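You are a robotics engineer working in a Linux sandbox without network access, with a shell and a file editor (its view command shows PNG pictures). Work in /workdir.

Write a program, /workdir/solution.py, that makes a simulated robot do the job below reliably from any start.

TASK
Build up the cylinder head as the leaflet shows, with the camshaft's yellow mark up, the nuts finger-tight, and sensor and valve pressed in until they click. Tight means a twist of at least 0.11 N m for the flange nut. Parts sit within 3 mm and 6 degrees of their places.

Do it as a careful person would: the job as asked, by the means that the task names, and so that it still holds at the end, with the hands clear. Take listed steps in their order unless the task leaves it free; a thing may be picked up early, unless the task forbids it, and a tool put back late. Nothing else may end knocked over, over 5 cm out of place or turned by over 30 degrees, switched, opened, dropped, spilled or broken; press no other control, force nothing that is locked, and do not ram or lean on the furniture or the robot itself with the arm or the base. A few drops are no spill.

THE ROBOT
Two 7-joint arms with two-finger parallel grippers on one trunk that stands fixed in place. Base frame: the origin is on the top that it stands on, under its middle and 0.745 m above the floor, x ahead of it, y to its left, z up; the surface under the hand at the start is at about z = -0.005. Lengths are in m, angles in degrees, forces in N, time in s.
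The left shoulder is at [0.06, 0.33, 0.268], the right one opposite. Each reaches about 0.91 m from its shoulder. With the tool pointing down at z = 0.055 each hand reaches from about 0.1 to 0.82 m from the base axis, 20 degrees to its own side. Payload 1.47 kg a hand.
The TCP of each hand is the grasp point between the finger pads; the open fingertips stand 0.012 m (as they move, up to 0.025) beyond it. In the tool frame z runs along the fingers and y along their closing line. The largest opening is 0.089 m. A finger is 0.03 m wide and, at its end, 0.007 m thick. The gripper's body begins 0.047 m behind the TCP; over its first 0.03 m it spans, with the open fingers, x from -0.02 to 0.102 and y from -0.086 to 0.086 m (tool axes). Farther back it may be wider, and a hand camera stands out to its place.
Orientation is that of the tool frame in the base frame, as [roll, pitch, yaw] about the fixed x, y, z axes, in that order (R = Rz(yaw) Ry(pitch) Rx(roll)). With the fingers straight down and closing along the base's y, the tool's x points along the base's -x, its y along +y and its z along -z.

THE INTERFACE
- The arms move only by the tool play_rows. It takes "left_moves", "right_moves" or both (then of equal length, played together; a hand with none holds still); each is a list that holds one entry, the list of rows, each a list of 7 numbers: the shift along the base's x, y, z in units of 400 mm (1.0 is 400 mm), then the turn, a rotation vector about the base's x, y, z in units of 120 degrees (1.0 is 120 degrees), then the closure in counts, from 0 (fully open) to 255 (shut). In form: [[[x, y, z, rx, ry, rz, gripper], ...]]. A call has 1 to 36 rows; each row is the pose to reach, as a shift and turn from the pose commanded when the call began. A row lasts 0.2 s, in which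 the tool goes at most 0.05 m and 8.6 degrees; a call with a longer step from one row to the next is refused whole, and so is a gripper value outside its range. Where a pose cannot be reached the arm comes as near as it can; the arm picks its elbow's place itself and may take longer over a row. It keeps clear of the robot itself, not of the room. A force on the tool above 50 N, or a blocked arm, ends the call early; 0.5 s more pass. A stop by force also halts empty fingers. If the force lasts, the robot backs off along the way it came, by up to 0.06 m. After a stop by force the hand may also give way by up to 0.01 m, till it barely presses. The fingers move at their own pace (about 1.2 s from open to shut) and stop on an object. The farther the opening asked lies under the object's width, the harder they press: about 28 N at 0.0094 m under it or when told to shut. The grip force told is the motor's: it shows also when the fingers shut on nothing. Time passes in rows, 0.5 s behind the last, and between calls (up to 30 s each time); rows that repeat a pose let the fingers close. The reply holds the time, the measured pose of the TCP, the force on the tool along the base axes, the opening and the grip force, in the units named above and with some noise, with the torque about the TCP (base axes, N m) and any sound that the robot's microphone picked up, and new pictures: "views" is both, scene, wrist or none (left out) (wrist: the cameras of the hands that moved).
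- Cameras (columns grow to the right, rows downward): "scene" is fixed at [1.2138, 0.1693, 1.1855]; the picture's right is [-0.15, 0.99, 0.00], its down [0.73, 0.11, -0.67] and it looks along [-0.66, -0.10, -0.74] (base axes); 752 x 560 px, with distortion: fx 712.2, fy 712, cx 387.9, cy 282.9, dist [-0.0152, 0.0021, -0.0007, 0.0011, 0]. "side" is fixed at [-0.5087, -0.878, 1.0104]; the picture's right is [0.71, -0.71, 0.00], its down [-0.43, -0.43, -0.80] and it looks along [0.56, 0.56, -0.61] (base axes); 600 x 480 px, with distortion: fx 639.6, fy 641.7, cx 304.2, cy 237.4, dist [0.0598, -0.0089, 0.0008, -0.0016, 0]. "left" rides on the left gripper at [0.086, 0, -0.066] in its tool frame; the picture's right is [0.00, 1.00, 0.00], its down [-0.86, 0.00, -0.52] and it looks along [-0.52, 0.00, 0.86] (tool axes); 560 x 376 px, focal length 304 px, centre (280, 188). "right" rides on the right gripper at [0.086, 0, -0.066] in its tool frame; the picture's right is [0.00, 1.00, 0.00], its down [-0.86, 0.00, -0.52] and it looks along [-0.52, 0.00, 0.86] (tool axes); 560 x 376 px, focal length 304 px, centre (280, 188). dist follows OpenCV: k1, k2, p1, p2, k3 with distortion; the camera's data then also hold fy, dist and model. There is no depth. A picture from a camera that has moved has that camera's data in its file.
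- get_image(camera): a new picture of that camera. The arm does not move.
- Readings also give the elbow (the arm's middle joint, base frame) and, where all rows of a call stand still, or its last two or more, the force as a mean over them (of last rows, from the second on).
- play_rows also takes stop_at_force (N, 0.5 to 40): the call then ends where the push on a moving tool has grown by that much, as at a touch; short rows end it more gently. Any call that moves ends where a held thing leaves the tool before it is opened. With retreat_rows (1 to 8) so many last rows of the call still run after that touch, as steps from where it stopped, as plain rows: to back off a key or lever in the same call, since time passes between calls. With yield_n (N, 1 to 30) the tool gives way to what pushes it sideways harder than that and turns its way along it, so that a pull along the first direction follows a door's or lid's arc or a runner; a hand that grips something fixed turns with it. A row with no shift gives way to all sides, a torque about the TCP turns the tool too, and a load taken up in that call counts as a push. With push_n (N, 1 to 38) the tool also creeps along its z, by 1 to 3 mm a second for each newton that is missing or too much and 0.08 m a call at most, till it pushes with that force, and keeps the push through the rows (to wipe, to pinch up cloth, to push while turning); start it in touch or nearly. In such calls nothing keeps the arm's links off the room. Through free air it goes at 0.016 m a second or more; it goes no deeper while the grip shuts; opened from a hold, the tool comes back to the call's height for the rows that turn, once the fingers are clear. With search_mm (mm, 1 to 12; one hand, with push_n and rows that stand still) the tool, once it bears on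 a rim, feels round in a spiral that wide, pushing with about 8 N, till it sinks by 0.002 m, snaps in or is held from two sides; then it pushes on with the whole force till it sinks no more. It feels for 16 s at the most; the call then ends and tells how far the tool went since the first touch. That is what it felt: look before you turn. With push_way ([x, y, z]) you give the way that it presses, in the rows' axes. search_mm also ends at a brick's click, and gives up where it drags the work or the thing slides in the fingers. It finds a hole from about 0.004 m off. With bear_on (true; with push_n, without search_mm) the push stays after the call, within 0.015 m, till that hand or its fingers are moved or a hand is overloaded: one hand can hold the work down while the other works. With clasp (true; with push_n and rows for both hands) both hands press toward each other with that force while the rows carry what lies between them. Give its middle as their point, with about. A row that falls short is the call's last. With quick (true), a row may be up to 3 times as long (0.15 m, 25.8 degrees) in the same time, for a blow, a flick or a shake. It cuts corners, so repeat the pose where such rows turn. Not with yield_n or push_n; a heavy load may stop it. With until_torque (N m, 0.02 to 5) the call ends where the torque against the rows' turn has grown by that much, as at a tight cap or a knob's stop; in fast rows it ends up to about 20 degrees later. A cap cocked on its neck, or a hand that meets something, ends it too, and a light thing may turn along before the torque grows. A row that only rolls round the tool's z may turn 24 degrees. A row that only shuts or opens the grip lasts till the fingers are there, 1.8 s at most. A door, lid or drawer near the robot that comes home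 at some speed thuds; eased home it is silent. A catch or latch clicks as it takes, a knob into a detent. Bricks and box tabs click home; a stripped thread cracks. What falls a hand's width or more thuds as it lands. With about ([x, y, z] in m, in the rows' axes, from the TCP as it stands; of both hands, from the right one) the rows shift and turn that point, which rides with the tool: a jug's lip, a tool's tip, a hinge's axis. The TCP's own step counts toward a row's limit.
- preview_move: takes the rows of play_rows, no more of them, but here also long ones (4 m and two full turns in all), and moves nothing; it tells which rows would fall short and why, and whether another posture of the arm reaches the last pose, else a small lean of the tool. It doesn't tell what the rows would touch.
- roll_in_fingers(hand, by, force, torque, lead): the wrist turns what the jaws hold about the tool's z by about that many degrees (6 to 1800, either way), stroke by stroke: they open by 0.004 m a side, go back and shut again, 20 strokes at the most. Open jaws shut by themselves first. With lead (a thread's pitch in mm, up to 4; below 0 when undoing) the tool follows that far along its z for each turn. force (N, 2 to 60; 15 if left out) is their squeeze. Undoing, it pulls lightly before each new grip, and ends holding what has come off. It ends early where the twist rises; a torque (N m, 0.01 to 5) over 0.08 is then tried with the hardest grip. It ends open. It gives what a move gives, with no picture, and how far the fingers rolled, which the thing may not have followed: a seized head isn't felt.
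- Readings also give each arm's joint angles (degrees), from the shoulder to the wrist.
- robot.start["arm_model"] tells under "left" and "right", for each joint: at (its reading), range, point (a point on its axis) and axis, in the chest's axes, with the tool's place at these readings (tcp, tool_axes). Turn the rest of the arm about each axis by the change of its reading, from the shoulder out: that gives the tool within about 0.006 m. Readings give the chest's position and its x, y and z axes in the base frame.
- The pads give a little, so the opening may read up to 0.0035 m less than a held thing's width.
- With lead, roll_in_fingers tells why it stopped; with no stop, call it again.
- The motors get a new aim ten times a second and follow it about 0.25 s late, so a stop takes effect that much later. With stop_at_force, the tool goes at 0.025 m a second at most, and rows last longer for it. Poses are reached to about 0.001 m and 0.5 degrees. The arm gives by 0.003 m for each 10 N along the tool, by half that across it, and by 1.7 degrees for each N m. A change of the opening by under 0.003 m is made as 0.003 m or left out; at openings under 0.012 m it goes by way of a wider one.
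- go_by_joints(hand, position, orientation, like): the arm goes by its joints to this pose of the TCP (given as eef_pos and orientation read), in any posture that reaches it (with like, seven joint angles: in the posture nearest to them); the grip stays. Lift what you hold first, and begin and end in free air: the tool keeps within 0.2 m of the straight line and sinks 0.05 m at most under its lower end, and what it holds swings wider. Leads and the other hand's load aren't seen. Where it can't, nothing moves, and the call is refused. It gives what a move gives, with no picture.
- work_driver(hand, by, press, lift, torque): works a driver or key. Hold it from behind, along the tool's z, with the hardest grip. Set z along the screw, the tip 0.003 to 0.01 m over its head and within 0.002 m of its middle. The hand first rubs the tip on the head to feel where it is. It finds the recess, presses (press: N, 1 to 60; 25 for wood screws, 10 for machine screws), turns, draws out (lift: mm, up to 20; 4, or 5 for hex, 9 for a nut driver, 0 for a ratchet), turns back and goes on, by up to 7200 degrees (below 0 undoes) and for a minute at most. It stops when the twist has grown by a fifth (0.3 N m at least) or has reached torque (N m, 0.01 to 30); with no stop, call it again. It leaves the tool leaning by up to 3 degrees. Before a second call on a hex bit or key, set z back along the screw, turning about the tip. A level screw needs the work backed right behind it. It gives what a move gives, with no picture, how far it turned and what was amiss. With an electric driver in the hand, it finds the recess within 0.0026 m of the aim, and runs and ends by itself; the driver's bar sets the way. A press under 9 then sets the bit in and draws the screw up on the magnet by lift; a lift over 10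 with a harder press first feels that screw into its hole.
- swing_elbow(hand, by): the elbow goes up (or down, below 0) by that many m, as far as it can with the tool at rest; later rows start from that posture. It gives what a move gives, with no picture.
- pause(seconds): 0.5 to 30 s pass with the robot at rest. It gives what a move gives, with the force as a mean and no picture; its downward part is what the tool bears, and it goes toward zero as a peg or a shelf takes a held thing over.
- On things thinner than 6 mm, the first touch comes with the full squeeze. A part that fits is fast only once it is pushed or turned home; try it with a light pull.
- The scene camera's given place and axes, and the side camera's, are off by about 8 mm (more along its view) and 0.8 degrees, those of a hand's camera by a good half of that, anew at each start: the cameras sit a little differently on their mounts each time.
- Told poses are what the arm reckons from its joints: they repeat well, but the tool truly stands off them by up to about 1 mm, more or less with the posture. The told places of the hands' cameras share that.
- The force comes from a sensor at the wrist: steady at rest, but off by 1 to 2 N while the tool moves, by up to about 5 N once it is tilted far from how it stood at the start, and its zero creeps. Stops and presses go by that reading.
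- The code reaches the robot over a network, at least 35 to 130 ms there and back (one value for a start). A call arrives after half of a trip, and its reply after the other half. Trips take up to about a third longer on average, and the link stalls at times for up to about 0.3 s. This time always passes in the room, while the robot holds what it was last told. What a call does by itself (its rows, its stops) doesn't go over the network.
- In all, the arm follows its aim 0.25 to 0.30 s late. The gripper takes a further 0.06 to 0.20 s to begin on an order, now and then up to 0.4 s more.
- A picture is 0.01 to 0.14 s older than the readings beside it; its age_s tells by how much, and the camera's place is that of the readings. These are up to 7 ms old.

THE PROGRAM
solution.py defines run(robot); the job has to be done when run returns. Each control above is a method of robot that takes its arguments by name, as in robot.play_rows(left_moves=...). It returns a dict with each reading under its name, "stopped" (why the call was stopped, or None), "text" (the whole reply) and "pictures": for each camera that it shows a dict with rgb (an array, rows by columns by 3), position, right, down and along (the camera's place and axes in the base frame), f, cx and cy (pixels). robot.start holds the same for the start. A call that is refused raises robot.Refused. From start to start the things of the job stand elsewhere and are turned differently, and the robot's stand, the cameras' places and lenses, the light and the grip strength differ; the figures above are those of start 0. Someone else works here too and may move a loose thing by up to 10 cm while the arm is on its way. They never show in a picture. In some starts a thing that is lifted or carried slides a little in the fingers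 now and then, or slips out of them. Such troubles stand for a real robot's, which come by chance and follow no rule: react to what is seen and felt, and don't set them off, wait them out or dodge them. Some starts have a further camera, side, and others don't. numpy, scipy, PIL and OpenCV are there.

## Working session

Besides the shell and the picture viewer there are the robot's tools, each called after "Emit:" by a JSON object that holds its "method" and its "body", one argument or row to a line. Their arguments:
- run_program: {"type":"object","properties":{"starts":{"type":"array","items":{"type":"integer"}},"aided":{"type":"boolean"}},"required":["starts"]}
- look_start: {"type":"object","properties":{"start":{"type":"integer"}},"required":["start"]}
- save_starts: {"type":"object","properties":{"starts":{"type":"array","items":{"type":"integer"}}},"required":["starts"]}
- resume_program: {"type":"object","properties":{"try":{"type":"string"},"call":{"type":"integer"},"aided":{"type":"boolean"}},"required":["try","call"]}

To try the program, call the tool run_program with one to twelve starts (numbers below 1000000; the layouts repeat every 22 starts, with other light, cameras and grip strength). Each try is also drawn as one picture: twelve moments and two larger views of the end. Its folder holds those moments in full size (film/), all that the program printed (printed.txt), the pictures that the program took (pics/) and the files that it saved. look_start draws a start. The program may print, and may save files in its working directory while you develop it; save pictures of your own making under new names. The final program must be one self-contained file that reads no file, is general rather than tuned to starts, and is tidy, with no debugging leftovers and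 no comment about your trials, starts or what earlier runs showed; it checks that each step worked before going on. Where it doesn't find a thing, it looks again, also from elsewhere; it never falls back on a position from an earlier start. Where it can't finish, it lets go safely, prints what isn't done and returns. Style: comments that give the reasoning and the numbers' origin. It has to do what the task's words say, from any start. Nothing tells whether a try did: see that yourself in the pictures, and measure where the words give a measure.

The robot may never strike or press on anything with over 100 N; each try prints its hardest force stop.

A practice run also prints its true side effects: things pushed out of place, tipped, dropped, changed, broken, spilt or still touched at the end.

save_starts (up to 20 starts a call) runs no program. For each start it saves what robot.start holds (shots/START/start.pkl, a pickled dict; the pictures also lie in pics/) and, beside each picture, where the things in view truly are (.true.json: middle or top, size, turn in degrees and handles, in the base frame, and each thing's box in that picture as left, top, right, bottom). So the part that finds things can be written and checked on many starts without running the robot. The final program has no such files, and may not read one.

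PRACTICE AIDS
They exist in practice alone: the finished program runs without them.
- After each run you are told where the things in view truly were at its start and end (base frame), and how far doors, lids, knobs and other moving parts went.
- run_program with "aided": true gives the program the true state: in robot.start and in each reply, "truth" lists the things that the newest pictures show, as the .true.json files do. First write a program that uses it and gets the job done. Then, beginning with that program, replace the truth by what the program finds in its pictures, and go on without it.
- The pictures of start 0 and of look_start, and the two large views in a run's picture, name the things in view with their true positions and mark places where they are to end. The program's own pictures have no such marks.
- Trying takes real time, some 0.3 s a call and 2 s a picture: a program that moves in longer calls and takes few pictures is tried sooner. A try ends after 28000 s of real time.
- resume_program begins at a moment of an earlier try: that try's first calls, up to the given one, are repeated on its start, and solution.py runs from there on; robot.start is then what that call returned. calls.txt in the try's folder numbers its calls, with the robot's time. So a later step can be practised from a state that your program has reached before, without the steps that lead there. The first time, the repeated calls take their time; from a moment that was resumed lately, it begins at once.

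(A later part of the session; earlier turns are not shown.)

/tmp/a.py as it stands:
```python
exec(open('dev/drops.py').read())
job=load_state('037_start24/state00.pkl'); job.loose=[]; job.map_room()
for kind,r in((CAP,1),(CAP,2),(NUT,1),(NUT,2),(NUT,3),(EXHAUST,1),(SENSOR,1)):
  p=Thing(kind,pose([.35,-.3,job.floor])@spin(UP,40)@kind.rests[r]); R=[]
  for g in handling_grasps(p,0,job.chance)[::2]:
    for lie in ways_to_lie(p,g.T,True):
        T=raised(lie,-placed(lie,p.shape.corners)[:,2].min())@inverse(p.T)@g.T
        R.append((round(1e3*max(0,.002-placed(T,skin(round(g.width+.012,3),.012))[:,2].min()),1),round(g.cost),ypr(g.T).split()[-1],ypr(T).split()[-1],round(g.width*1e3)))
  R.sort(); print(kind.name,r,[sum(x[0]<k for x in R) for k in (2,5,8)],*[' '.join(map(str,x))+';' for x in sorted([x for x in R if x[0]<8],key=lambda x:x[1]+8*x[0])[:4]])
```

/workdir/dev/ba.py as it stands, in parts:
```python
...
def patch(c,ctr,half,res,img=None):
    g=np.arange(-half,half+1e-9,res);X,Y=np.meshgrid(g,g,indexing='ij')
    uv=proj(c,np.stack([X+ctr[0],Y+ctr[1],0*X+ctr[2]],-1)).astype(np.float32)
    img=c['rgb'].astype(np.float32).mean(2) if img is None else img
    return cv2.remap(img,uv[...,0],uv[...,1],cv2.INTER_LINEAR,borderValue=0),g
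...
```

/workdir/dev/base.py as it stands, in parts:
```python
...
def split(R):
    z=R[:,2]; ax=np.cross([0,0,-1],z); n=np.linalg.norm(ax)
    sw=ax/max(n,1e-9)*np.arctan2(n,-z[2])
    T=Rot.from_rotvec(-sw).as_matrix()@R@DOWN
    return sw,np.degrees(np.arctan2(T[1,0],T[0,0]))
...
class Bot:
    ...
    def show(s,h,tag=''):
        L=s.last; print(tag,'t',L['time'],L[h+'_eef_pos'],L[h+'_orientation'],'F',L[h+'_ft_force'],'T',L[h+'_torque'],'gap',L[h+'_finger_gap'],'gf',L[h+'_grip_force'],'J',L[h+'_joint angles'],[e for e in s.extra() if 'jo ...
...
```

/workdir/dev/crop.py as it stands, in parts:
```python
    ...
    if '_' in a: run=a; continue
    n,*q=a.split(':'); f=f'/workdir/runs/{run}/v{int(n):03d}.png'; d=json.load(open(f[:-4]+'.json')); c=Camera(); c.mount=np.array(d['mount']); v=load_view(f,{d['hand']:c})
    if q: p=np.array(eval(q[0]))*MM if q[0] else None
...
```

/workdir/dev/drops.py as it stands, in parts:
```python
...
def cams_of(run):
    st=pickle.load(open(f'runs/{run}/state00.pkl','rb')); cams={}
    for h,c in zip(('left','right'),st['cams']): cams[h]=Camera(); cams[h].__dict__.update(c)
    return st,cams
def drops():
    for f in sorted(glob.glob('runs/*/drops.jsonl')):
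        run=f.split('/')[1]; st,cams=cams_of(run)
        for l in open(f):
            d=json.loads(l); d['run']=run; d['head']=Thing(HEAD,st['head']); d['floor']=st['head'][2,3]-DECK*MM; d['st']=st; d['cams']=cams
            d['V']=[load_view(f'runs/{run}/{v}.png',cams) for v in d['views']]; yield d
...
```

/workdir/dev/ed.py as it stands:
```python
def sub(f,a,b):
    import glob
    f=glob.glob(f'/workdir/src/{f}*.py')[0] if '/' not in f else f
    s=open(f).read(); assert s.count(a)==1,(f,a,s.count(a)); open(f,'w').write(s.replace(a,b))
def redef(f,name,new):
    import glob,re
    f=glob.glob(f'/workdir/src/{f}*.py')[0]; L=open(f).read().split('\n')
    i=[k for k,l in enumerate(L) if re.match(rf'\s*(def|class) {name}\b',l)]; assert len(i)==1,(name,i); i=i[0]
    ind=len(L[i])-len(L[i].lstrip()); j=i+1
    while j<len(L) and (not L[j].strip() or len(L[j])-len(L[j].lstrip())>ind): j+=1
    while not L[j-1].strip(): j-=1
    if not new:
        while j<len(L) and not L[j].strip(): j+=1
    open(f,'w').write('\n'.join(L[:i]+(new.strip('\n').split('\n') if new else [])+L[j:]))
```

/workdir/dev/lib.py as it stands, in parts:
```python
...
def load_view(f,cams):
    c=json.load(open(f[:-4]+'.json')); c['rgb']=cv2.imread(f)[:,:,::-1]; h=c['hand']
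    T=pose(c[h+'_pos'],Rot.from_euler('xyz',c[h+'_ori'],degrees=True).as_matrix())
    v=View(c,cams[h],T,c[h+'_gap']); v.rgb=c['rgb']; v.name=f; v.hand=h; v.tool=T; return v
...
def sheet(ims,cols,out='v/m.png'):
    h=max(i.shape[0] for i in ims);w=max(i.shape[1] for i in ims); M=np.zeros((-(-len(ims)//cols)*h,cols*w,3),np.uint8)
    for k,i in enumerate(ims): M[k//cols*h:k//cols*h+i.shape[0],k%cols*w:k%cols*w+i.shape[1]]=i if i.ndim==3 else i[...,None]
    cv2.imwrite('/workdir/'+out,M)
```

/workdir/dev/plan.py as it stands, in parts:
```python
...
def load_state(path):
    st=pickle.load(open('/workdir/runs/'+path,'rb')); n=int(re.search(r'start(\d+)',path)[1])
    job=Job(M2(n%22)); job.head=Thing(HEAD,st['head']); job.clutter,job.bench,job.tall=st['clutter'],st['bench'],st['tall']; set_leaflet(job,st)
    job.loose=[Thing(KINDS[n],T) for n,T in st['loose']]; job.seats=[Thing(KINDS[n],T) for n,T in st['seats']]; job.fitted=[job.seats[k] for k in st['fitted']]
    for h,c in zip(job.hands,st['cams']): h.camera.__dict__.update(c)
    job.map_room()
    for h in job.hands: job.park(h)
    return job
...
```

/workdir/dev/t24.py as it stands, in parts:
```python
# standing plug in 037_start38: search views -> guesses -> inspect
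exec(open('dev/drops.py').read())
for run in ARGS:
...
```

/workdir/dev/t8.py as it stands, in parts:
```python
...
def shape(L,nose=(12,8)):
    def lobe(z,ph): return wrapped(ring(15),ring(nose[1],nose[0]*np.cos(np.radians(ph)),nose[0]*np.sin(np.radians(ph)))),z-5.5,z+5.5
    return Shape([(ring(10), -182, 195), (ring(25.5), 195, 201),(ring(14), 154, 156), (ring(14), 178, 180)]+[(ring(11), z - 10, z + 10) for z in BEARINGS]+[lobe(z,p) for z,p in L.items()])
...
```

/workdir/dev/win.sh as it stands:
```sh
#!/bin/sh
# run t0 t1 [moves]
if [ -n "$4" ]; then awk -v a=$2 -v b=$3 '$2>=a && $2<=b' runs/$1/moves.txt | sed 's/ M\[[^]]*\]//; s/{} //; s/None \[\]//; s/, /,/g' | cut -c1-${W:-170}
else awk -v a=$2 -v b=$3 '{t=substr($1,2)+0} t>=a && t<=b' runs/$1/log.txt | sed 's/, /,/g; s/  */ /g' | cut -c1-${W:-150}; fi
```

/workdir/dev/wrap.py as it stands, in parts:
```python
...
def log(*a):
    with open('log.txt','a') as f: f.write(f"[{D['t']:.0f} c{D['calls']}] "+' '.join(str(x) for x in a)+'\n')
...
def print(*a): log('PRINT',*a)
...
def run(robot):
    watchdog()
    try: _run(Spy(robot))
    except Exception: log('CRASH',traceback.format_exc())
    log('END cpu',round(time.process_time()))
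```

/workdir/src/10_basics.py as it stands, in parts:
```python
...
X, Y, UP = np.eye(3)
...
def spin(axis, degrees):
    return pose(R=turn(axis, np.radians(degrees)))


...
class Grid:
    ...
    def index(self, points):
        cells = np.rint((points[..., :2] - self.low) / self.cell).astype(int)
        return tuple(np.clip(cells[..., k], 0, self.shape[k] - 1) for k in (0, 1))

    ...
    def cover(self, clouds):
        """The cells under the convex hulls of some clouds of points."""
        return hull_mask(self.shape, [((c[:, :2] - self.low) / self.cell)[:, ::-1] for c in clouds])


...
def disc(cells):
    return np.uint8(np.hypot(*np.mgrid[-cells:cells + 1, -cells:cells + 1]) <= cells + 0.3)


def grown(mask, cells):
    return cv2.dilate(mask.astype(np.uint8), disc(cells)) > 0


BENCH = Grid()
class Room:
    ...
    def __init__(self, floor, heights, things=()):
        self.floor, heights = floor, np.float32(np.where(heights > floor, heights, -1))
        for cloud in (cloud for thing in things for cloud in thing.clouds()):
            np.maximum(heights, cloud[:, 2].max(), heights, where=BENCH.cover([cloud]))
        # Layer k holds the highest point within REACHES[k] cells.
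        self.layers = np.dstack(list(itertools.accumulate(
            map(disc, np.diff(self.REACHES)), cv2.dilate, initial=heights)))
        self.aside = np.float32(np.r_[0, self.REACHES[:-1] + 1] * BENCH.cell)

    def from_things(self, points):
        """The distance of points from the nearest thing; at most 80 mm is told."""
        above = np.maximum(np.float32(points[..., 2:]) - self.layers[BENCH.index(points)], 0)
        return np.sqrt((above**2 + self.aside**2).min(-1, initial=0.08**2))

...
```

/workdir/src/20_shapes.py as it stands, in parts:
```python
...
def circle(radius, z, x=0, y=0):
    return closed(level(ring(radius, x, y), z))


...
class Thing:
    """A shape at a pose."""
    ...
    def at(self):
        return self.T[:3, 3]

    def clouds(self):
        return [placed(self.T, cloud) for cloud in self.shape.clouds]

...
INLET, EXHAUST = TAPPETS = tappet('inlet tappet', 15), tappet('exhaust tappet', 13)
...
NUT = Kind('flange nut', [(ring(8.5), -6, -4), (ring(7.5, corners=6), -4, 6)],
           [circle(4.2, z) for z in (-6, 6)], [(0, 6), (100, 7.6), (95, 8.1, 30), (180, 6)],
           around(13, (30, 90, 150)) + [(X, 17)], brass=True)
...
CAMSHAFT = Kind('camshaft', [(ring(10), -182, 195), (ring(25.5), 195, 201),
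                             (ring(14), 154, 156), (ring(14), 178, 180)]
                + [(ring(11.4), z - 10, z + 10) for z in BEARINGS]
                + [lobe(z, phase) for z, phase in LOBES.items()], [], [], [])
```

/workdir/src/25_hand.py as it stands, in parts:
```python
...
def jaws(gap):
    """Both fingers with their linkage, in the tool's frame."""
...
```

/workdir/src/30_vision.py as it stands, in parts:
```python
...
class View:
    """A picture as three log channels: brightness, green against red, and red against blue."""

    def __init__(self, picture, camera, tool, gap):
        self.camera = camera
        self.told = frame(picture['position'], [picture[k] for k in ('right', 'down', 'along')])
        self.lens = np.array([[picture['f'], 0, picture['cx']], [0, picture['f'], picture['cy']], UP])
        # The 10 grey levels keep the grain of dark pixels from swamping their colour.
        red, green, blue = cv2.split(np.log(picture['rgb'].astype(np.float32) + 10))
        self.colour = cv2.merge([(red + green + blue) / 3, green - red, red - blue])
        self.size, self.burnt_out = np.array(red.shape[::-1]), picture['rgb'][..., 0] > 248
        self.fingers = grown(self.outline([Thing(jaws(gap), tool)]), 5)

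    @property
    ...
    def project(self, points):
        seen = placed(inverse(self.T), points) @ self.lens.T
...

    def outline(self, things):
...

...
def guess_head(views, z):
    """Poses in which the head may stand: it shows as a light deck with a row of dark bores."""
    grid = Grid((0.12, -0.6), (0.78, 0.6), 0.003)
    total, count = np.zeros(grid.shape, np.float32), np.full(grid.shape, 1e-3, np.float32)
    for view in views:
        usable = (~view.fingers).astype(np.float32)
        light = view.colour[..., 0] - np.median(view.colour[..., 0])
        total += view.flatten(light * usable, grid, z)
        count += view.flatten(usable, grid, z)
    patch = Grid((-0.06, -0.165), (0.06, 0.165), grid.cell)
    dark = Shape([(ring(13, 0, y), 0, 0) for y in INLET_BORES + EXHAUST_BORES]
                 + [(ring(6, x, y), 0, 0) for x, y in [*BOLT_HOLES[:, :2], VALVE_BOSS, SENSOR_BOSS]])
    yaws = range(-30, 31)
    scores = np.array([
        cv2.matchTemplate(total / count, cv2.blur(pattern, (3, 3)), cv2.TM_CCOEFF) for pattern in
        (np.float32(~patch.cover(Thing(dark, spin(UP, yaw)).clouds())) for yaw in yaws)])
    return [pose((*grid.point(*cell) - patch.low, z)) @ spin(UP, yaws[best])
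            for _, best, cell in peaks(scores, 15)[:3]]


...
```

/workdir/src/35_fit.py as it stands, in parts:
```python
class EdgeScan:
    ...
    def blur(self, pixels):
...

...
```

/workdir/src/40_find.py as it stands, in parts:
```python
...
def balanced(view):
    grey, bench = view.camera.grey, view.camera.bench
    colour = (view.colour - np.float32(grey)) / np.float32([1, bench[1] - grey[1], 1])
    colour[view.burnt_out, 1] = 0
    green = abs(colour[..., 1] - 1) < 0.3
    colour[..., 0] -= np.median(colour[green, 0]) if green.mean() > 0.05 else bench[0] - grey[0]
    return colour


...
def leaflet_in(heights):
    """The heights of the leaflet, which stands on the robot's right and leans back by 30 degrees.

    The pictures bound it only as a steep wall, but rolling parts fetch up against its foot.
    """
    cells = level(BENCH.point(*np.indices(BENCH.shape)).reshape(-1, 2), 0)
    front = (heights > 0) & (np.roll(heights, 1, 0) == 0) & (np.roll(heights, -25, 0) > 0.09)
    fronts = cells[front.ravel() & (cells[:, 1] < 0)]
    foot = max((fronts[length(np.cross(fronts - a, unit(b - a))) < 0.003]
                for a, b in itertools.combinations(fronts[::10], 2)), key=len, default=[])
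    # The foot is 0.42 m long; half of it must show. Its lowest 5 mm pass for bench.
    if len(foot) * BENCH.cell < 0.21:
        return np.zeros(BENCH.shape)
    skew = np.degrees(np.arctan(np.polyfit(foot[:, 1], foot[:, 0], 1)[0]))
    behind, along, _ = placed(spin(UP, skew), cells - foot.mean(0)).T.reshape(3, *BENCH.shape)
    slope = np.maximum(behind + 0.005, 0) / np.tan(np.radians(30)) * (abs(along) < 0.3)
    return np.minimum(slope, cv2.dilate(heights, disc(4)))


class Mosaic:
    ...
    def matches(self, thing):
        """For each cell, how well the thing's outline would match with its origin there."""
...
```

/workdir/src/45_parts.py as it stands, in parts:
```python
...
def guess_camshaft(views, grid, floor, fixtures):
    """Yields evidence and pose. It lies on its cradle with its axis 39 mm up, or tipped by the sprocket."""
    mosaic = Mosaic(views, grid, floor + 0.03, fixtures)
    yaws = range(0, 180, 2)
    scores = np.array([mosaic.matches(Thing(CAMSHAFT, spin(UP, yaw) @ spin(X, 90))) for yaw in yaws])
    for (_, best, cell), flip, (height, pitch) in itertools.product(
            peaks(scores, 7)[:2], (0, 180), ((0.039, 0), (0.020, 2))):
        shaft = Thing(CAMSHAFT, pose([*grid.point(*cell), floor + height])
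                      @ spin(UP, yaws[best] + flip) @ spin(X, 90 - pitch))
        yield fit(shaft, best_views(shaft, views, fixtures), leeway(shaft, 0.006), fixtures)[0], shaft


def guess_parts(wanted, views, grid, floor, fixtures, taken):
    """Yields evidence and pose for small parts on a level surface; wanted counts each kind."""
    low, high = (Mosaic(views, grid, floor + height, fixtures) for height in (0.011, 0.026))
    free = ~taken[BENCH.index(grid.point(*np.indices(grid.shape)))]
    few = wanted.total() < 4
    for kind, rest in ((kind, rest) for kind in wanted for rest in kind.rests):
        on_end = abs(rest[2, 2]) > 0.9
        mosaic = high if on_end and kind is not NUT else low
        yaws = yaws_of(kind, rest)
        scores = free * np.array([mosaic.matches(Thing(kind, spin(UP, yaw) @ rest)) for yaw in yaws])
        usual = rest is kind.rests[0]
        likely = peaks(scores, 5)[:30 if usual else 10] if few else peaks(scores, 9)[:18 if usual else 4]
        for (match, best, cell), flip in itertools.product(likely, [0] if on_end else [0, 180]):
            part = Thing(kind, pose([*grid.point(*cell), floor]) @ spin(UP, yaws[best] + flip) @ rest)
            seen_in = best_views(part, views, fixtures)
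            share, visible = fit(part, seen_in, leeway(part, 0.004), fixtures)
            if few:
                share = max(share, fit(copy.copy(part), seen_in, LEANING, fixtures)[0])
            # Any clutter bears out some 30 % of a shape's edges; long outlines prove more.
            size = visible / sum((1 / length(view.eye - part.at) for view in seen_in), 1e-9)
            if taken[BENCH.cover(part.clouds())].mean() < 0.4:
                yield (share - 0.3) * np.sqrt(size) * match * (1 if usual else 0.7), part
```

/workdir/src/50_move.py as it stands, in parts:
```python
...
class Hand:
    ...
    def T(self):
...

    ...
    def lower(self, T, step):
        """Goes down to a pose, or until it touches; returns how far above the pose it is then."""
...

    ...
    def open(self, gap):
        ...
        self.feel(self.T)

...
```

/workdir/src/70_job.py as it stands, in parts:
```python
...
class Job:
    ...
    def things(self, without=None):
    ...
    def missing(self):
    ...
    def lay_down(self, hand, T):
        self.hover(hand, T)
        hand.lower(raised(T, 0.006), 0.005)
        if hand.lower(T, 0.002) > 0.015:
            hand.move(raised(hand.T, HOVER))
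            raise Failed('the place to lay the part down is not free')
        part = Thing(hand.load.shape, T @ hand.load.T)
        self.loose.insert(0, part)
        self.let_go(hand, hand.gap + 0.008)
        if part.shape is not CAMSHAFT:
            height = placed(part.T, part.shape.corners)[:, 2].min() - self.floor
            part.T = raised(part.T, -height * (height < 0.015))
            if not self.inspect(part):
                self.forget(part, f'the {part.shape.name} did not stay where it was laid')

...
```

```bash
cd /workdir && cat > /tmp/e.py <<'EOF'
exec(open('dev/ed.py').read())
sub('30','''    """A picture as three log channels: brightness, green against red, and red against blue."""
''','''    """A picture from a hand's camera, with the place that it was taken from."""
''')
sub('30','''        # The 10 grey levels keep the grain of dark pixels from swamping their colour.
        red, green, blue = cv2.split(np.log(picture['rgb'].astype(np.float32) + 10))
        self.colour = cv2.merge([(red + green + blue) / 3, green - red, red - blue])
        self.size, self.burnt_out = np.array(red.shape[::-1]), picture['rgb'][..., 0] > 248
        self.fingers = grown(self.outline([Thing(jaws(gap), tool)]), 5)
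''','''        self.rgb, self.size = np.uint8(picture['rgb']), np.array(picture['rgb'].shape[1::-1])
        self.fingers = grown(self.outline([Thing(jaws(gap), tool)]), 5)

    @property
    @functools.lru_cache(6)
    def colour(self):
        """Three log channels: brightness, green against red, and red against blue."""
        # The 10 grey levels keep the grain of dark pixels from swamping their colour.
        logs = cv2.LUT(self.rgb, np.log(np.arange(256, dtype=np.float32) + 10))
        return cv2.transform(logs, np.array([[1 / 3] * 3, [-1, 1, 0], [1, 0, -1]]))
''')
sub('40',"colour[view.burnt_out, 1] = 0","colour[view.rgb[..., 0] > 248, 1] = 0")
redef('30','peaks','''
def peaks(maps, spacing):
    """The local maxima over a series of maps, highest first: the score, its map and its cell."""
    top = best = 0
    for number, scores in enumerate(maps):
        top, best = np.maximum(top, scores), np.where(scores > top, np.uint8(number), best)
    cells = zip(*np.nonzero((top == ndimage.maximum_filter(top, spacing)) & (top > 0)))
    return heapq.nlargest(30, ((top[cell], best[cell], cell) for cell in cells))
''')
sub('30','''    scores = np.array([
        cv2.matchTemplate(total / count, cv2.blur(pattern, (3, 3)), cv2.TM_CCOEFF) for pattern in
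        (np.float32(~patch.cover(Thing(dark, spin(UP, yaw)).clouds())) for yaw in yaws)])
''','''    patterns = (np.float32(~patch.cover(Thing(dark, spin(UP, yaw)).clouds())) for yaw in yaws)
    scores = (cv2.matchTemplate(total / count, cv2.blur(pattern, (3, 3)), cv2.TM_CCOEFF)
              for pattern in patterns)
''')
sub('45',"scores = np.array([mosaic.matches(Thing(CAMSHAFT, spin(UP, yaw) @ spin(X, 90))) for yaw in yaws])","scores = (mosaic.matches(Thing(CAMSHAFT, spin(UP, yaw) @ spin(X, 90))) for yaw in yaws)")
sub('45',"scores = free * np.array([mosaic.matches(Thing(kind, spin(UP, yaw) @ rest)) for yaw in yaws])","scores = (free * mosaic.matches(Thing(kind, spin(UP, yaw) @ rest)) for yaw in yaws)")
sub('10','''        # Layer k holds the highest point within REACHES[k] cells.
        self.layers = np.dstack(list(itertools.accumulate(
            map(disc, np.diff(self.REACHES)), cv2.dilate, initial=heights)))''','''        # Layer k holds the highest point within REACHES[k] cells, in tenths of a mm to save memory.
        self.layers = cv2.merge(list(itertools.accumulate(
            map(disc, np.diff(self.REACHES)), cv2.dilate, initial=np.int16(heights * 1e4))))''')
sub('10','''        above = np.maximum(np.float32(points[..., 2:]) - self.layers[BENCH.index(points)], 0)''','''        tops = self.layers[BENCH.index(points)] * np.float32(1e-4)
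        above = np.maximum(np.float32(points[..., 2:]) - tops, 0)''')
EOF
grep -c lru_cache src/30_vision.py; python /tmp/e.py; timeout 300 python /tmp/a.py; sh dev/win.sh 040_start59 1690 1800 | grep -v 'fit \|gap'; sh dev/win.sh 040_start59 1772 1790 m
```

```text
0
base 96
views 141
peaks 165 168
peaks 170 170
peaks 171 171
carve 171 189
leaflet_in 189 217
leaflet_in 217 244
244 Counter()
[1702 c787] recognise bearing cap v167 tilt 0 true ([-1.1,-0.1,-0.2],0) share 0.60 moved [0.1,-0.6,0.0] 0.0 deg 
[1732 c805] play_rows {'stop_at_force': 5} z 178.3 F [0.1,0.0,0.6] stopped in row 23 (right hand): the force on the tool changed by as mu
[1732 c805] brought yaw -179 lean 0 off [-0.2,0.0,0.6] J [59.0,12.0,-3.0,110.0,1.0,58.0,-125.0]
[1739 c811] STATE 11 cpu 233
[1739 c811] install bearing cap [361.1,-233.2,149.7]
[1739 c811] pick bearing cap [151.8,-383.6,9.2] right yaw -33 lean -39 w 18.0 open 30.0
[1759 c818] recognise bearing cap v170 tilt 0 true ([-1.1,0.5,-0.2],0) share 0.64 moved [0.2,0.1,0.0] 0.4 deg 
[1770 c826] lay_down [272.0,-556.9,27.3] yaw 57 lean -39
[1776 c829] play_rows {'stop_at_force': 5} z 44.0 F [0.7,0.1,0.5] stopped in row 5 (right hand): the force on the tool changed by as muc
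[1777 c830] play_rows {'stop_at_force': 5} z 44.0 F [0.7,0.0,0.1] stopped in row 3 (right hand): the force on the tool changed by as muc
[1779 c832] PRINT Setback: the place to lay the part down is not free.
[1779 c832] install bearing cap [361.1,-233.2,149.7]
[1779 c832] lay_down [273.6,-560.2,27.3] yaw -2 lean -39
[1784 c835] play_rows {'stop_at_force': 5} z 43.9 F [0.7,0.3,0.7] stopped in row 5 (right hand): the force on the tool changed by as muc
[1786 c836] play_rows {'stop_at_force': 5} z 43.9 F [0.9,0.0,0.3] stopped in row 3 (right hand): the force on the tool changed by as muc
[1788 c838] PRINT Setback: the place to lay the part down is not free.
[1788 c838] install bearing cap [361.1,-233.2,149.7]
[1788 c838] lay_down [273.2,-558.3,27.3] yaw 28 lean -39
[1793 c841] play_rows {'stop_at_force': 5} z 44.0 F [0.9,0.2,0.5] stopped in row 5 (right hand): the force on the tool changed by as muc
[1794 c842] play_rows {'stop_at_force': 5} z 44.0 F [0.7,0.3,0.2] stopped in row 3 (right hand): the force on the tool changed by as muc
[1796 c844] PRINT Setback: the place to lay the part down is not free.
[1796 c844] install bearing cap [361.1,-233.2,149.7]
[1796 c844] lay_down [273.6,-560.2,27.3] yaw -2 lean -39
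[1800 c847] play_rows {'stop_at_force': 5} z 43.6 F [0.8,0.5,0.8] stopped in row 5 (right hand): the force on the tool changed by as muc
827 1773.7 go_by_joints right p[272.1,-556.6,57.6] o[-179.8,39.3,57.2] F[0.6,-0.1,-0.6] g0.018 J[-22,-2,-4,156,-57,49,-35] 
829 1775.8 play_rows right {'stop_at_force': 5} p[272.6,-557.4,44.0] o[179.7,38.8,56.8] F[0.7,0.1,0.5] g0.018 J[-22,1,-4,156,-59,46,-32] stopped in row 5 (right hand): th
830 1777.1 play_rows right {'stop_at_force': 5} p[272.6,-557.1,44.0] o[179.7,38.8,56.8] F[0.7,0.0,0.1] g0.018 J[-22,1,-4,156,-59,46,-32] stopped in row 3 (right hand): th
832 1778.8 play_rows right p[271.6,-556.3,118.7] o[179.7,38.8,56.9] F[0.3,-0.2,-0.9] g0.018 J[-20,-15,-4,157,-49,57,-46] 
833 1781.9 go_by_joints right p[274.1,-560.0,56.8] o[-180.0,39.0,-2.7] F[0.6,-0.2,-0.1] g0.018 J[-33,15,-1,132,-20,69,-18] 
835 1784.1 play_rows right {'stop_at_force': 5} p[273.2,-559.7,43.9] o[180.0,39.0,-2.5] F[0.7,0.3,0.7] g0.018 J[-32,16,-2,132,-20,67,-18] stopped in row 5 (right hand): t
836 1785.5 play_rows right {'stop_at_force': 5} p[273.4,-560.2,43.9] o[180.0,38.9,-2.5] F[0.9,0.0,0.3] g0.018 J[-32,16,-2,132,-21,67,-18] stopped in row 3 (right hand): t
838 1787.5 play_rows right p[272.9,-560.1,118.7] o[-179.9,39.2,-2.3] F[0.9,-0.1,-0.6] g0.018 J[-32,7,-2,130,-19,79,-21] 
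```

```bash
cd /workdir && sh dev/win.sh 040_start59 1759 1771 | tail -3;  sh dev/win.sh 040_start59 1759 1771 m | cut -c1-130; cat > dev/show.py <<'EOF'
# show.py RUN:view[:x,y,z(mm)[:half]] ...
exec(open('dev/drops.py').read()); ims=[]
for a in ARGS:
    run,n,*r=a.split(':'); run=run if '_' in run else '040_start'+run; st,cams=cams_of(run); v=load_view(f'runs/{run}/v{int(n):03d}.png',cams); im=v.rgb[:,:,::-1].copy()
    if r:
        u=v.project(np.array(eval(r[0]))/1e3); h=int(r[1]) if r[1:] else 70; im=cv2.resize(cv2.getRectSubPix(im,(2*h,2*h),tuple(map(float,u))),(280,280),interpolation=cv2.INTER_CUBIC); cv2.circle(im,(140,140),2,(0,0,255),-1)
    else: im=cv2.resize(im,(420,280),interpolation=cv2.INTER_AREA)
    cv2.putText(im,f'{run[9:]}:{n}',(3,14),0,.5,(0,255,255)); ims.append(im)
rows=[[]]
for im in ims:
    if sum(i.shape[1] for i in rows[-1])+im.shape[1]>1270: rows.append([])
    rows[-1].append(im)
sheet([np.hstack(r) for r in rows],1)
EOF
python dev/show.py 59:170 59:171 59:172; sh dev/win.sh 040_start59 1925 1945 | cut -c1-120
```

```text
[1770 c826] fit bearing cap ['v171'] share 0.47 px 279 moved [2.5,-0.7,-1.6] 5.5 deg
[1770 c826] gap 0.018
[1770 c826] lay_down [272.0,-556.9,27.3] yaw 57 lean -39
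818 1759.2 play_rows right p[155.0,-385.3,101.9] o[179.9,39.1,-33.0] F[0.6,-0.1,0.2] g0.0299 J[-26,-24,-7,164,-1,78,3] 
819 1760.5 play_rows right p[155.2,-385.6,102.9] o[-179.5,39.2,-32.1] F[0.3,0.1,0.0] g0.0299 J[-26,-24,-7,164,-1,79,2] 
821 1764.9 play_rows right {'stop_at_force': 5} p[154.7,-385.3,26.7] o[179.9,39.3,-32.5] F[0.6,0.1,0.1] g0.0299 J[-24,-6,-7,167,0,
822 1766.0 play_rows right p[155.6,-385.9,27.9] o[180.0,38.7,-32.5] F[0.3,0.1,0.2] g0.0299 J[-24,-7,-7,167,0,58,1] 
823 1767.6 play_rows right p[155.3,-385.8,27.8] o[179.9,38.8,-32.5] F[0.2,0.0,0.4] g0.018 J[-24,-7,-7,167,0,58,1] 
825 1769.5 play_rows right p[156.1,-386.0,67.3] o[179.9,38.5,-32.5] F[2.1,-1.2,-3.3] g0.018 J[-25,-17,-7,166,-1,69,2] 
826 1770.5 play_rows right p[156.0,-386.0,67.3] o[179.9,38.4,-32.5] F[2.9,-0.9,-2.4] g0.018 J[-25,-17,-7,166,-1,69,2] 
[1928 c929] play_rows {'stop_at_force': 5} z 42.9 F [0.6,0.1,0.6] stopped in row 14 (right hand): the force on the tool 
[1930 c930] play_rows {'stop_at_force': 5} z 42.9 F [0.5,0.6,0.8] stopped in row 3 (right hand): the force on the tool c
[1932 c932] PRINT Setback: the place to lay the part down is not free.
[1932 c932] PRINT GAVE UP flange nut
[1932 c932] install flange nut [331.9,100.4,168.7]
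[1932 c932] lay_down [273.6,-560.2,27.3] yaw -2 lean -39
[1940 c933] INJECT way bearing cap [315.7,-459.7,72.3]
[1943 c934] PRINT Setback: injected drop.
[1943 c934] search [315.7,-459.7,72.3]
```

View /workdir/v/m.png

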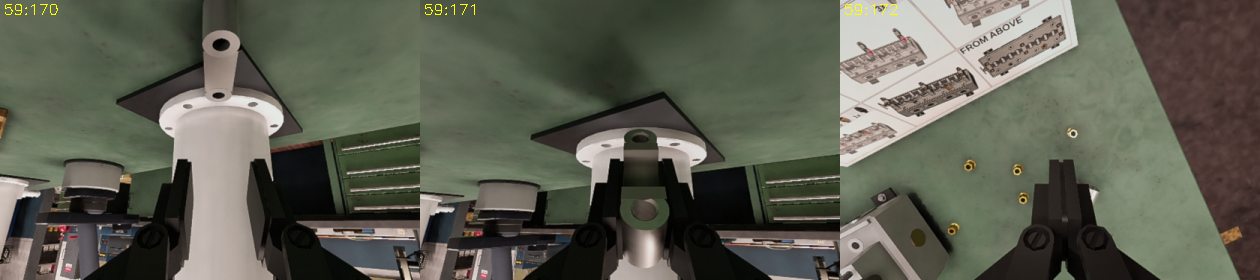

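```bash
cd /workdir && f() { sh dev/win.sh 040_start$1 $2 $3 | grep -v 'fit \|  gap\| gap \|install\|STATE' | sed 's/ c[0-9]*\]/]/; s/stopped in row.*//; s/{.stop_at_force.: 5}//' | uniq -f1 | cut -c1-125; echo; }; f 59 2850 2999; f 43 300 426; f 43 2275 2341; f 31 2860 2974
```

```text
[2858] recognise sensor v231 tilt 90 true share 0.42 moved [-0.9,-0.2,0.0] 3.5 deg 
[2871] PRINT Setback: the fingers did not meet the sensor as expected.
[2871] search [436.9,28.8,6.9]
[2927] INSPECT sensor v236 4 [654.3,223.5,14.7] tilt 84 true share 0.20 moved [-15.0,-4.7,7.8] 177.9 deg 
[2942] OTHER POSTURE [31.0,-1.0,5.0,126.0,-0.0,54.0,-1.0] [64.0,-1.0,-28.0,126.0,-0.0,54.0,-1.0]
[2952] INSPECT sensor v240 4 [430.2,58.3,6.9] tilt 90 true share 0.25 moved [-3.0,-0.7,0.0] 20.3 deg 
[2974] INSPECT sensor v244 4 [434.2,24.6,6.9] tilt 90 true share 0.43 moved [-0.7,-0.1,0.0] 1.6 deg 
[2974] missing {} odd []
[2974] pick sensor [434.2,24.6,6.9] left yaw 16 lean -10 w 21.0 open 33.0
[2992] recognise sensor v248 tilt 90 true share 0.45 moved [-0.2,-0.3,0.0] 2.6 deg 
[2998] play_rows  z 35.2 F [0.7,0.2,-0.7] 
[2999] PRINT Setback: something is in the way of the hand.
[2999] PRINT Setback: no sensor can be gripped.
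[2999] PRINT GAVE UP sensor

[304] recognise inlet tappet v048 tilt 0 true ([0.5,-0.8,-0.4],0) share 0.64 moved [-0.0,0.6,0.0] 0.0 deg 
[325] go_by_joints {} z 74.5 F [0.2,0.9,0.4] stopped (left hand): the held thing left the tool; the commanded pose 
[325] PRINT Setback: the inlet tappet slipped out of the fingers.
[325] search [554.2,153.6,46.8]
[383] INSPECT inlet tappet v054 4 [549.3,156.2,6.4] tilt 0 true ([-0.3,-1.2,-0.4],0) share 0.64 moved [-0.1,-0.3,0.0] 0.0 deg
[383] missing {} odd []
[383] pick inlet tappet [549.3,156.2,6.4] left yaw -105 lean 0 w 30.0 open 42.0
[399] recognise inlet tappet v058 tilt 0 true ([-0.3,-1.2,-0.4],0) share 0.64 moved [0.0,0.0,0.0] 0.0 deg 
[420] play_rows  z 132.2 F [0.4,1.0,1.0] 
[420] brought yaw -85 lean 0 off [0.1,-0.3,0.1] J [34.0,-19.0,-1.0,154.0,-0.0,46.0,-52.0]
[426] PRINT Setback: no inlet tappet can be gripped.
[426] PRINT GAVE UP inlet tappet

[2275] INJECT lift sensor [358.4,337.5,43.4]
[2276] PRINT Setback: injected drop.
[2276] search [358.4,337.5,43.4]
[2341] INSPECT sensor v172 4 [355.8,282.7,4.1] tilt 90 true share 0.42 moved [-0.2,0.2,0.0] 1.2 deg 
[2341] missing {} odd []
[2341] PRINT Setback: no sensor can be gripped.
[2341] PRINT GAVE UP sensor

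[2862] OTHER POSTURE [21.0,1.0,-3.0,142.0,-0.0,37.0,-136.0] [4.0,1.0,14.0,142.0,-0.0,37.0,-136.0]
[2863] INSPECT flange nut v221 4 [429.5,-198.7,6.5] tilt 0 true share 0.63 moved [-0.5,1.3,0.0] 1.1 deg 
[2863] pick flange nut [429.5,-198.7,6.5] right yaw 135 lean 0 w 13.0 open 25.0
[2876] recognise flange nut v225 tilt 0 true share 0.67 moved [-0.5,0.3,0.0] 5.6 deg 
[2901] play_rows  z 203.3 F [-0.6,0.5,0.0] 
[2901] brought yaw -2 lean 0 off [-0.2,-0.5,7.8] J [36.0,-15.0,4.0,137.0,1.0,59.0,41.0]
[2971] roll_in_fingers {'by': 1000} z 198.9 F [-0.1,0.5,-0.1] 
[2971] short nut sank 4.4
[2974] PRINT Setback: no flange nut can be gripped.
[2974] PRINT GAVE UP flange nut
```

```bash
cd /workdir && cat > /tmp/a.py <<'EOF'
exec(open('dev/drops.py').read())
import os
def last_state(s,t):
    L=[l for l in open(f'runs/040_start{s}/log.txt') if 'STATE' in l and int(l[1:].split()[0])<=t]; return f"040_start{s}/state{int(L[-1].split()[3]):02d}.pkl"
def cmap(job,at):
    i,j=BENCH.index(at); m=np.dstack([np.uint8(np.clip((job.clutter+job.leaflet)/.3,0,1)**.5*255)]*3); m[...,0]=job.tall*120
    for t in job.things(): m[BENCH.cover(t.clouds())]=(0,0,255) if t in job.loose else (0,160,0)
    return cv2.resize(m[i-70:i+70,j-70:j+70],None,fx=2,fy=2,interpolation=0)
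ims=[]
for s,t,kind in((43,426,INLET),(31,2974,NUT)):
    job=load_state(last_state(s,t)); P=[p for p in job.loose if p.shape is kind]; print(s,[(p.at.round(3),round(p.T[2,2],1)) for p in P],job.head.at,job.missing()); ims.append(cmap(job,P[0].at))
ims.append(cmap(load_state(last_state(43,2341)),np.array([.3558,.2827,0]))); ims.append(cmap(load_state(last_state(59,2999)),np.array([.434,.0246,0])))
cv2.imwrite('/tmp/maps.png',np.hstack(ims))
EOF
python /tmp/a.py; grep -h 'missing' runs/040_start43/log.txt | head -2 | cut -c1-200;  python dev/show.py 43:172:356,283,4 43:174:356,283,4 59:231:434,25,7 59:248:434,25,7; python -c "
import cv2,numpy as np
cv2.imwrite('v/m.png',np.vstack([cv2.imread('/tmp/maps.png'),cv2.imread('v/m.png')]))"
```

```text
43 [(array([0.504, 0.044, 0.006]), np.float64(1.0))] [0.3406 0.0874 0.0919] Counter()
31 [(array([ 0.584, -0.028,  0.007]), np.float64(1.0))] [0.3803 0.083  0.099 ] Counter()
[179 c93] missing {} odd []
[383 c191] missing {} odd []
```

View /workdir/v/m.png

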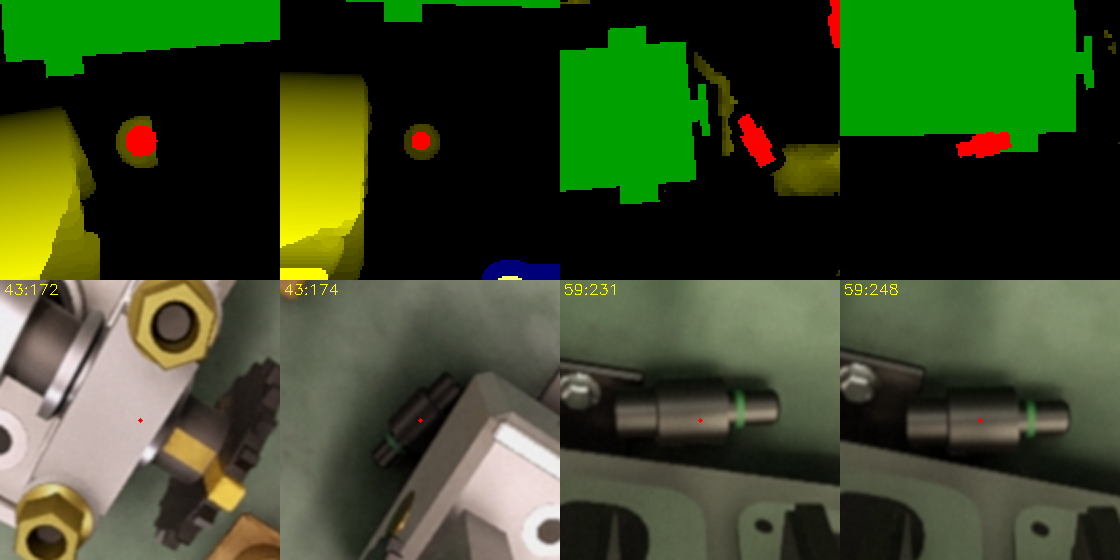

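```bash
cd /workdir && cat > /tmp/e.py <<'EOF'
exec(open('dev/ed.py').read())
sub('40','''    return np.minimum(slope, cv2.dilate(heights, disc(4)))
''','''    # Loose parts beside its ends stand apart from it, and are lower than it would be there.
    heights = cv2.dilate(heights, disc(4))
    blobs = ndimage.label(heights > np.clip(slope - 0.02, 0, 0.06))[0]
    return np.minimum(slope, heights) * (blobs == np.median(blobs[BENCH.index(foot)]))
''')
sub('70','''        if hand.lower(T, 0.002) > 0.015:
''','''        # A cap that has swung round in the jaws touches down up to 33 mm early.
        if hand.lower(T, 0.002) > 0.035:
''')
EOF
grep -q blobs src/40_find.py || python /tmp/e.py; cat > dev/f.sh <<'EOF'
#!/bin/sh
sh /workdir/dev/win.sh ${R:-040}_start$1 $2 $3 | grep -v 'fit \|  gap\| gap \|install\|STATE\|OTHER\|missing {} odd \[\]' | sed 's/ c[0-9]*\]/]/; s/stopped in row.*//; s/{.stop_at_force.: 5}//; s/PRINT Setback: //; s/flange //; s/bearing //; s/ tappet//; s/recognise/rec/' | uniq -f1 | cut -c1-120; echo
EOF
sh dev/f.sh 59 2835 2871; sh dev/win.sh 040_start59 2860 2871 m | cut -c1-140; grep -A3 'pick valve' runs/037_start37/log.txt | cut -c1-130 | head -4; sh dev/f.sh 39 1378 1530; sh dev/f.sh 39 1870 2000;  sh dev/f.sh 39 2270 2303; sh dev/f.sh 39 590 690
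```

```text
[2844] pick sensor [437.8,29.0,6.9] left yaw 12 lean -12 w 21.0 open 33.0
[2858] rec sensor v231 tilt 90 true share 0.42 moved [-0.9,-0.2,0.0] 3.5 deg 
[2871] the fingers did not meet the sensor as expected.
[2871] search [436.9,28.8,6.9]

1285 2863.7 play_rows left {'stop_at_force': 5} p[463.8,35.5,32.7] o[-180.0,12.2,15.3] F[-0.3,-0.1,-0.5] g0.0326 J[31,28,2,113,11,48,40] 
1286 2864.7 play_rows left p[462.4,35.3,32.7] o[-180.0,12.2,15.3] F[-0.3,-0.1,-0.6] g0.0326 J[31,28,2,113,11,48,40] 
1287 2866.3 play_rows left p[463.4,34.7,34.1] o[179.9,12.1,15.4] F[1.8,-1.2,1.9] g0.0 J[31,28,2,113,11,48,40] 
1288 2867.9 play_rows left p[462.4,35.3,32.0] o[179.9,12.1,15.4] F[0.0,0.0,-0.9] g0.0326 J[31,28,2,114,11,48,40] 
1290 2871.0 play_rows left p[461.7,35.1,107.2] o[179.9,12.1,15.4] F[0.0,0.1,-0.8] g0.0326 J[31,20,2,112,10,57,42] 
[1580 c893] pick valve [436.6, 28.8, 6.3] right yaw 1 lean -7 w 52.4 open 64.4
[1594 c902]    recognise valve v149 tilt 90 true share 0.55 moved [-0.1, 0.7, 0.0] 0.3 deg 
[1604 c910]    fit valve ['v150'] share 0.60 px 598 moved [0.8, -0.1, -0.4] 2.2 deg
[1604 c910]    gap 0.0532
[1378] INJECT hover nut [294.4,13.6,199.9]
[1380] play_rows {} z 222.3 F [0.1,-0.1,0.3] heard: thud
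[1380] injected drop.
[1380] search [294.4,13.6,199.9]
[1429] INSPECT nut v147 4 [217.1,40.7,6.0] tilt 100 true share 0.27 moved [-1.7,-4.5,-0.1] 89.2 deg 
[1460] INSPECT nut v151 4 [229.3,163.2,6.6] tilt 95 true share 0.38 moved [4.6,-5.1,-0.0] 20.6 deg 
[1460] missing {} odd [('nut',[229.3,163.2,6.6],np.float64(-0.1))]
[1460] pick nut [381.4,-257.2,4.5] left yaw 59 lean 0 w 13.0 open 25.0
[1473] rec nut v155 tilt 0 true ([0.1,-2.3,-0.5],0) share 0.64 moved [-0.5,1.5,0.0] 2.8 deg 
[1497] play_rows  z 203.4 F [-0.7,1.6,0.4] 
[1502] play_rows {'push_n': 7,'search_mm': 4} z 201.5 F [0.6,0.2,0.5] 
[1502] brought yaw -1 lean 0 off [-0.6,0.8,8.1] J [53.0,-12.0,1.0,134.0,0.0,57.0,53.0]

[1882] rec nut v164 tilt 95 true share 0.27 moved [-0.6,-1.0,0.0] 0.5 deg 
[1882] the nut is not where it was seen.
[1882] search [228.7,162.2,6.6]
[1940] INSPECT nut v169 4 [220.2,45.4,15.4] tilt 102 true share 0.52 moved [-1.3,0.9,10.9] 151.1 deg 
[1940] missing {} odd [('nut',[220.2,45.4,15.4],np.float64(-0.2))]
[1940] pick nut [307.3,-232.4,4.5] left yaw -68 lean -7 w 15.0 open 27.0
[1961] rec nut v173 tilt 0 true ([-0.0,-0.4,-0.5],0) share 0.61 moved [-1.3,-0.2,0.0] 4.0 deg 
[1970] lay_down [509.2,82.1,27.2] yaw 112 lean -7

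[2276] roll_in_fingers {'by': 1000} z 198.1 F [0.1,0.1,0.2] 
[2276] short nut sank 3.3
[2279] pick nut [220.2,45.4,15.4] right yaw 149 lean -9 w 17.4 open 29.4
[2293] rec nut v191 tilt 102 true share 0.58 moved [1.8,-2.0,0.0] 0.4 deg 
[2303] the fingers did not meet the nut as expected.
[2303] search [222.0,43.4,15.4]

[611] rec exhaust v071 tilt 0 true ([0.4,0.3,-0.5],0) share 0.66 moved [-0.2,-0.7,0.0] 0.0 deg 
[612] preview left hand would fall short: row 1,2,3,4,5,6,7,8,9,10,11,12,13,14,15,16 (row 1: the arm would meet the robo
[612] the arm cannot go straight there.
[612] pick exhaust [149.6,350.7,11.5] left yaw 14 lean -39 w 25.7 open 37.7
[646] rec exhaust v072 tilt 0 true ([-0.2,0.2,-0.5],0) share 0.64 moved [0.6,0.1,0.0] 0.0 deg 
[656] lay_down [503.2,56.3,29.5] yaw -106 lean -39
[664] play_rows  z 32.4 F [-0.2,0.6,0.6] 
[684] INSPECT exhaust v074 4 [502.8,82.4,10.8] tilt 0 true share 0.06 moved [-7.2,2.4,0.0] 0.0 deg 
[684] the exhaust did not stay where it was laid.
[684] search [502.8,82.4,10.8]
```

```bash
cd /workdir && sh dev/f.sh 39 684 760 | head -5; grep -m1 'preview' runs/040_start39/log.txt | cut -c1-280; sh dev/f.sh 35 1898 1967 | head -6; sh dev/f.sh 34 1714 1798; sh dev/f.sh 40 312 465; sh dev/f.sh 31 600 760;  python dev/show.py 39:169:220,45,15 39:191:220,45,15 39:193:220,45,15:60 39:74:503,82,11:120 34:$(grep -h 'INSPECT flange' runs/040_start34/log.txt | head -1 | sed 's/.* v0*\([0-9]*\) 4 \[\([^]]*\)\].*/\1:\2/; s/ //g') 35:$(grep -h 'INSPECT flange' runs/040_start35/log.txt | head -1 | sed 's/.* v0*\([0-9]*\) 4 \[\([^]]*\)\].*/\1:\2/; s/ //g') 42:177:395,226,119:120 34:141:387,-25,149:120
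```

```text
[684] INSPECT exhaust v074 4 [502.8,82.4,10.8] tilt 0 true share 0.06 moved [-7.2,2.4,0.0] 0.0 deg 
[684] the exhaust did not stay where it was laid.
[684] search [502.8,82.4,10.8]
[724] INSPECT exhaust v082 4 [504.9,56.7,11.5] tilt 0 true ([1.1,-0.7,-0.5],0) share 0.55 moved [-0.7,0.2,0.0] 0.0 deg 
[724] pick exhaust [504.9,56.7,11.5] left yaw -105 lean 0 w 26.0 open 38.0
[612 c335]    preview left hand would fall short: row 1, 2, 3, 4, 5, 6, 7, 8, 9, 10, 11, 12, 13, 14, 15, 16 (row 1: the arm would meet the robot's body; short by 0.005 m and 0.0 degrees; another posture of the arm reaches the last pose)
[1898] INJECT hover nut [344.2,-21.9,194.9]
[1900] play_rows {} z 217.2 F [-0.5,0.2,0.0] heard: thud
[1900] injected drop.
[1900] search [344.2,-21.9,194.9]
[1967] INSPECT nut v198 4 [329.7,24.0,103.6] tilt 100 true ([0.3,-0.0,-1.6],95) share 0.38 moved [0.4,-0.6,0.0] 4.9 deg 
[1967] missing {} odd [('nut',[329.7,24.0,103.6],np.float64(-0.2))]
[1714] INJECT hover nut [357.6,-17.7,189.1]
[1716] injected drop.
[1716] search [357.6,-17.7,189.1]
[1759] INSPECT nut v197 4 [347.2,-55.4,101.9] tilt 95 true share 0.39 moved [-1.2,-1.7,-0.0] 178.6 deg 
[1759] missing {} odd [('sensor',[479.2,124.5,9.1],np.float64(0.4)),('nut',[347.2,-55.4,101.9],np.float64(-0.1))]
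[1759] pick nut [347.2,-55.4,101.9] right yaw -153 lean -12 w 19.3 open 31.3
[1776] rec nut v201 tilt 95 true share 0.49 moved [-0.8,0.3,0.0] 0.6 deg 
[1781] play_rows  z 125.8 F [-0.3,-0.7,0.9] 
[1782] something is in the way of the hand.
[1782] pick nut [346.4,-55.1,101.9] right yaw -18 lean 17 w 11.7 open 23.7
[1798] rec nut v202 tilt 95 true share 0.47 moved [1.5,0.7,0.0] 5.3 deg 
[1798] the nut lies otherwise than it seemed.
[1798] no nut can be gripped.
[1798] PRINT GAVE UP nut
[1798] pick nut [347.8,-54.4,101.9] right yaw -168 lean -7 w 19.1 open 31.1

[312] INJECT hover inlet [398.4,-49.1,151.1]
[313] injected drop.
[313] search [398.4,-49.1,151.1]
[365] INSPECT inlet v052 4 [528.4,-158.4,15.4] tilt 95 true share 0.30 moved [-3.4,1.0,7.0] 12.0 deg 
[390] INSPECT inlet v056 4 [529.4,-90.3,6.4] tilt 0 true share 0.13 moved [0.6,-2.5,-2.0] 90.0 deg 
[415] INSPECT inlet v060 4 [252.6,-57.3,15.0] tilt 111 true share 0.35 moved [13.7,-5.4,6.7] 173.7 deg 
[415] missing {} odd [('inlet',[252.6,-57.3,15.0],np.float64(-0.4))]
[415] pick inlet [515.1,118.3,6.4] left yaw -0 lean 0 w 30.0 open 42.0
[441] rec inlet v064 tilt 0 true ([-0.3,-0.9,-0.4],0) share 0.71 moved [0.2,0.5,0.0] 0.0 deg 
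[463] play_rows  z 175.4 F [0.1,0.3,0.0] 
[465] something is in the way of the hand.
[465] lay_down [590.0,120.0,33.3] yaw -30 lean 0

[616] rec exhaust v070 tilt 0 true ([-1.0,-0.1,-0.5],0) share 0.72 moved [0.3,0.9,0.0] 0.0 deg 
[646] play_rows  z 153.9 F [-1.4,0.9,-0.8] 
[654] play_rows {'push_n': 7,'search_mm': 4} z 140.1 F [-1.7,0.9,0.3] 
[654] brought yaw -92 lean 0 off [-0.1,0.4,0.7] J [32.0,-9.0,1.0,143.0,1.0,45.0,-58.0]
[661] pick exhaust [321.3,468.0,13.5] left yaw -35 lean -22 w 25.7 open 37.7
[681] rec exhaust v073 tilt 90 true ([-0.9,0.7,-0.5],90) share 0.71 moved [0.5,-0.7,0.0] 179.7 deg 
[681] the exhaust lies otherwise than it seemed.
[681] pick exhaust [321.9,467.3,13.5] left yaw 146 lean -22 w 25.7 open 37.7
[695] rec exhaust v074 tilt 90 true ([-0.5,-0.5,-0.5],90) share 0.68 moved [-0.4,1.2,0.0] 179.6 deg 
[695] the exhaust lies otherwise than it seemed.
[695] pick exhaust [321.5,468.5,13.5] left yaw -35 lean -22 w 25.7 open 37.7
[710] rec exhaust v075 tilt 90 true ([-0.9,0.4,-0.5],90) share 0.71 moved [0.4,-0.9,0.0] 180.0 deg 
[710] the exhaust lies otherwise than it seemed.
[710] pick exhaust [321.9,467.6,13.5] left yaw 145 lean -21 w 25.7 open 37.7
[722] rec exhaust v076 tilt 90 true ([-0.1,-0.5,-0.5],90) share 0.66 moved [-0.8,1.0,0.0] 0.4 deg 
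[733] lay_down [382.4,576.1,30.2] yaw -65 lean 69
[733] refused go_by_joints it found no way there; nothing from [-41.0,-19.0,1.0,168.0,41.0,32.0,71.0] to [-63.0,38.0,-0.
```

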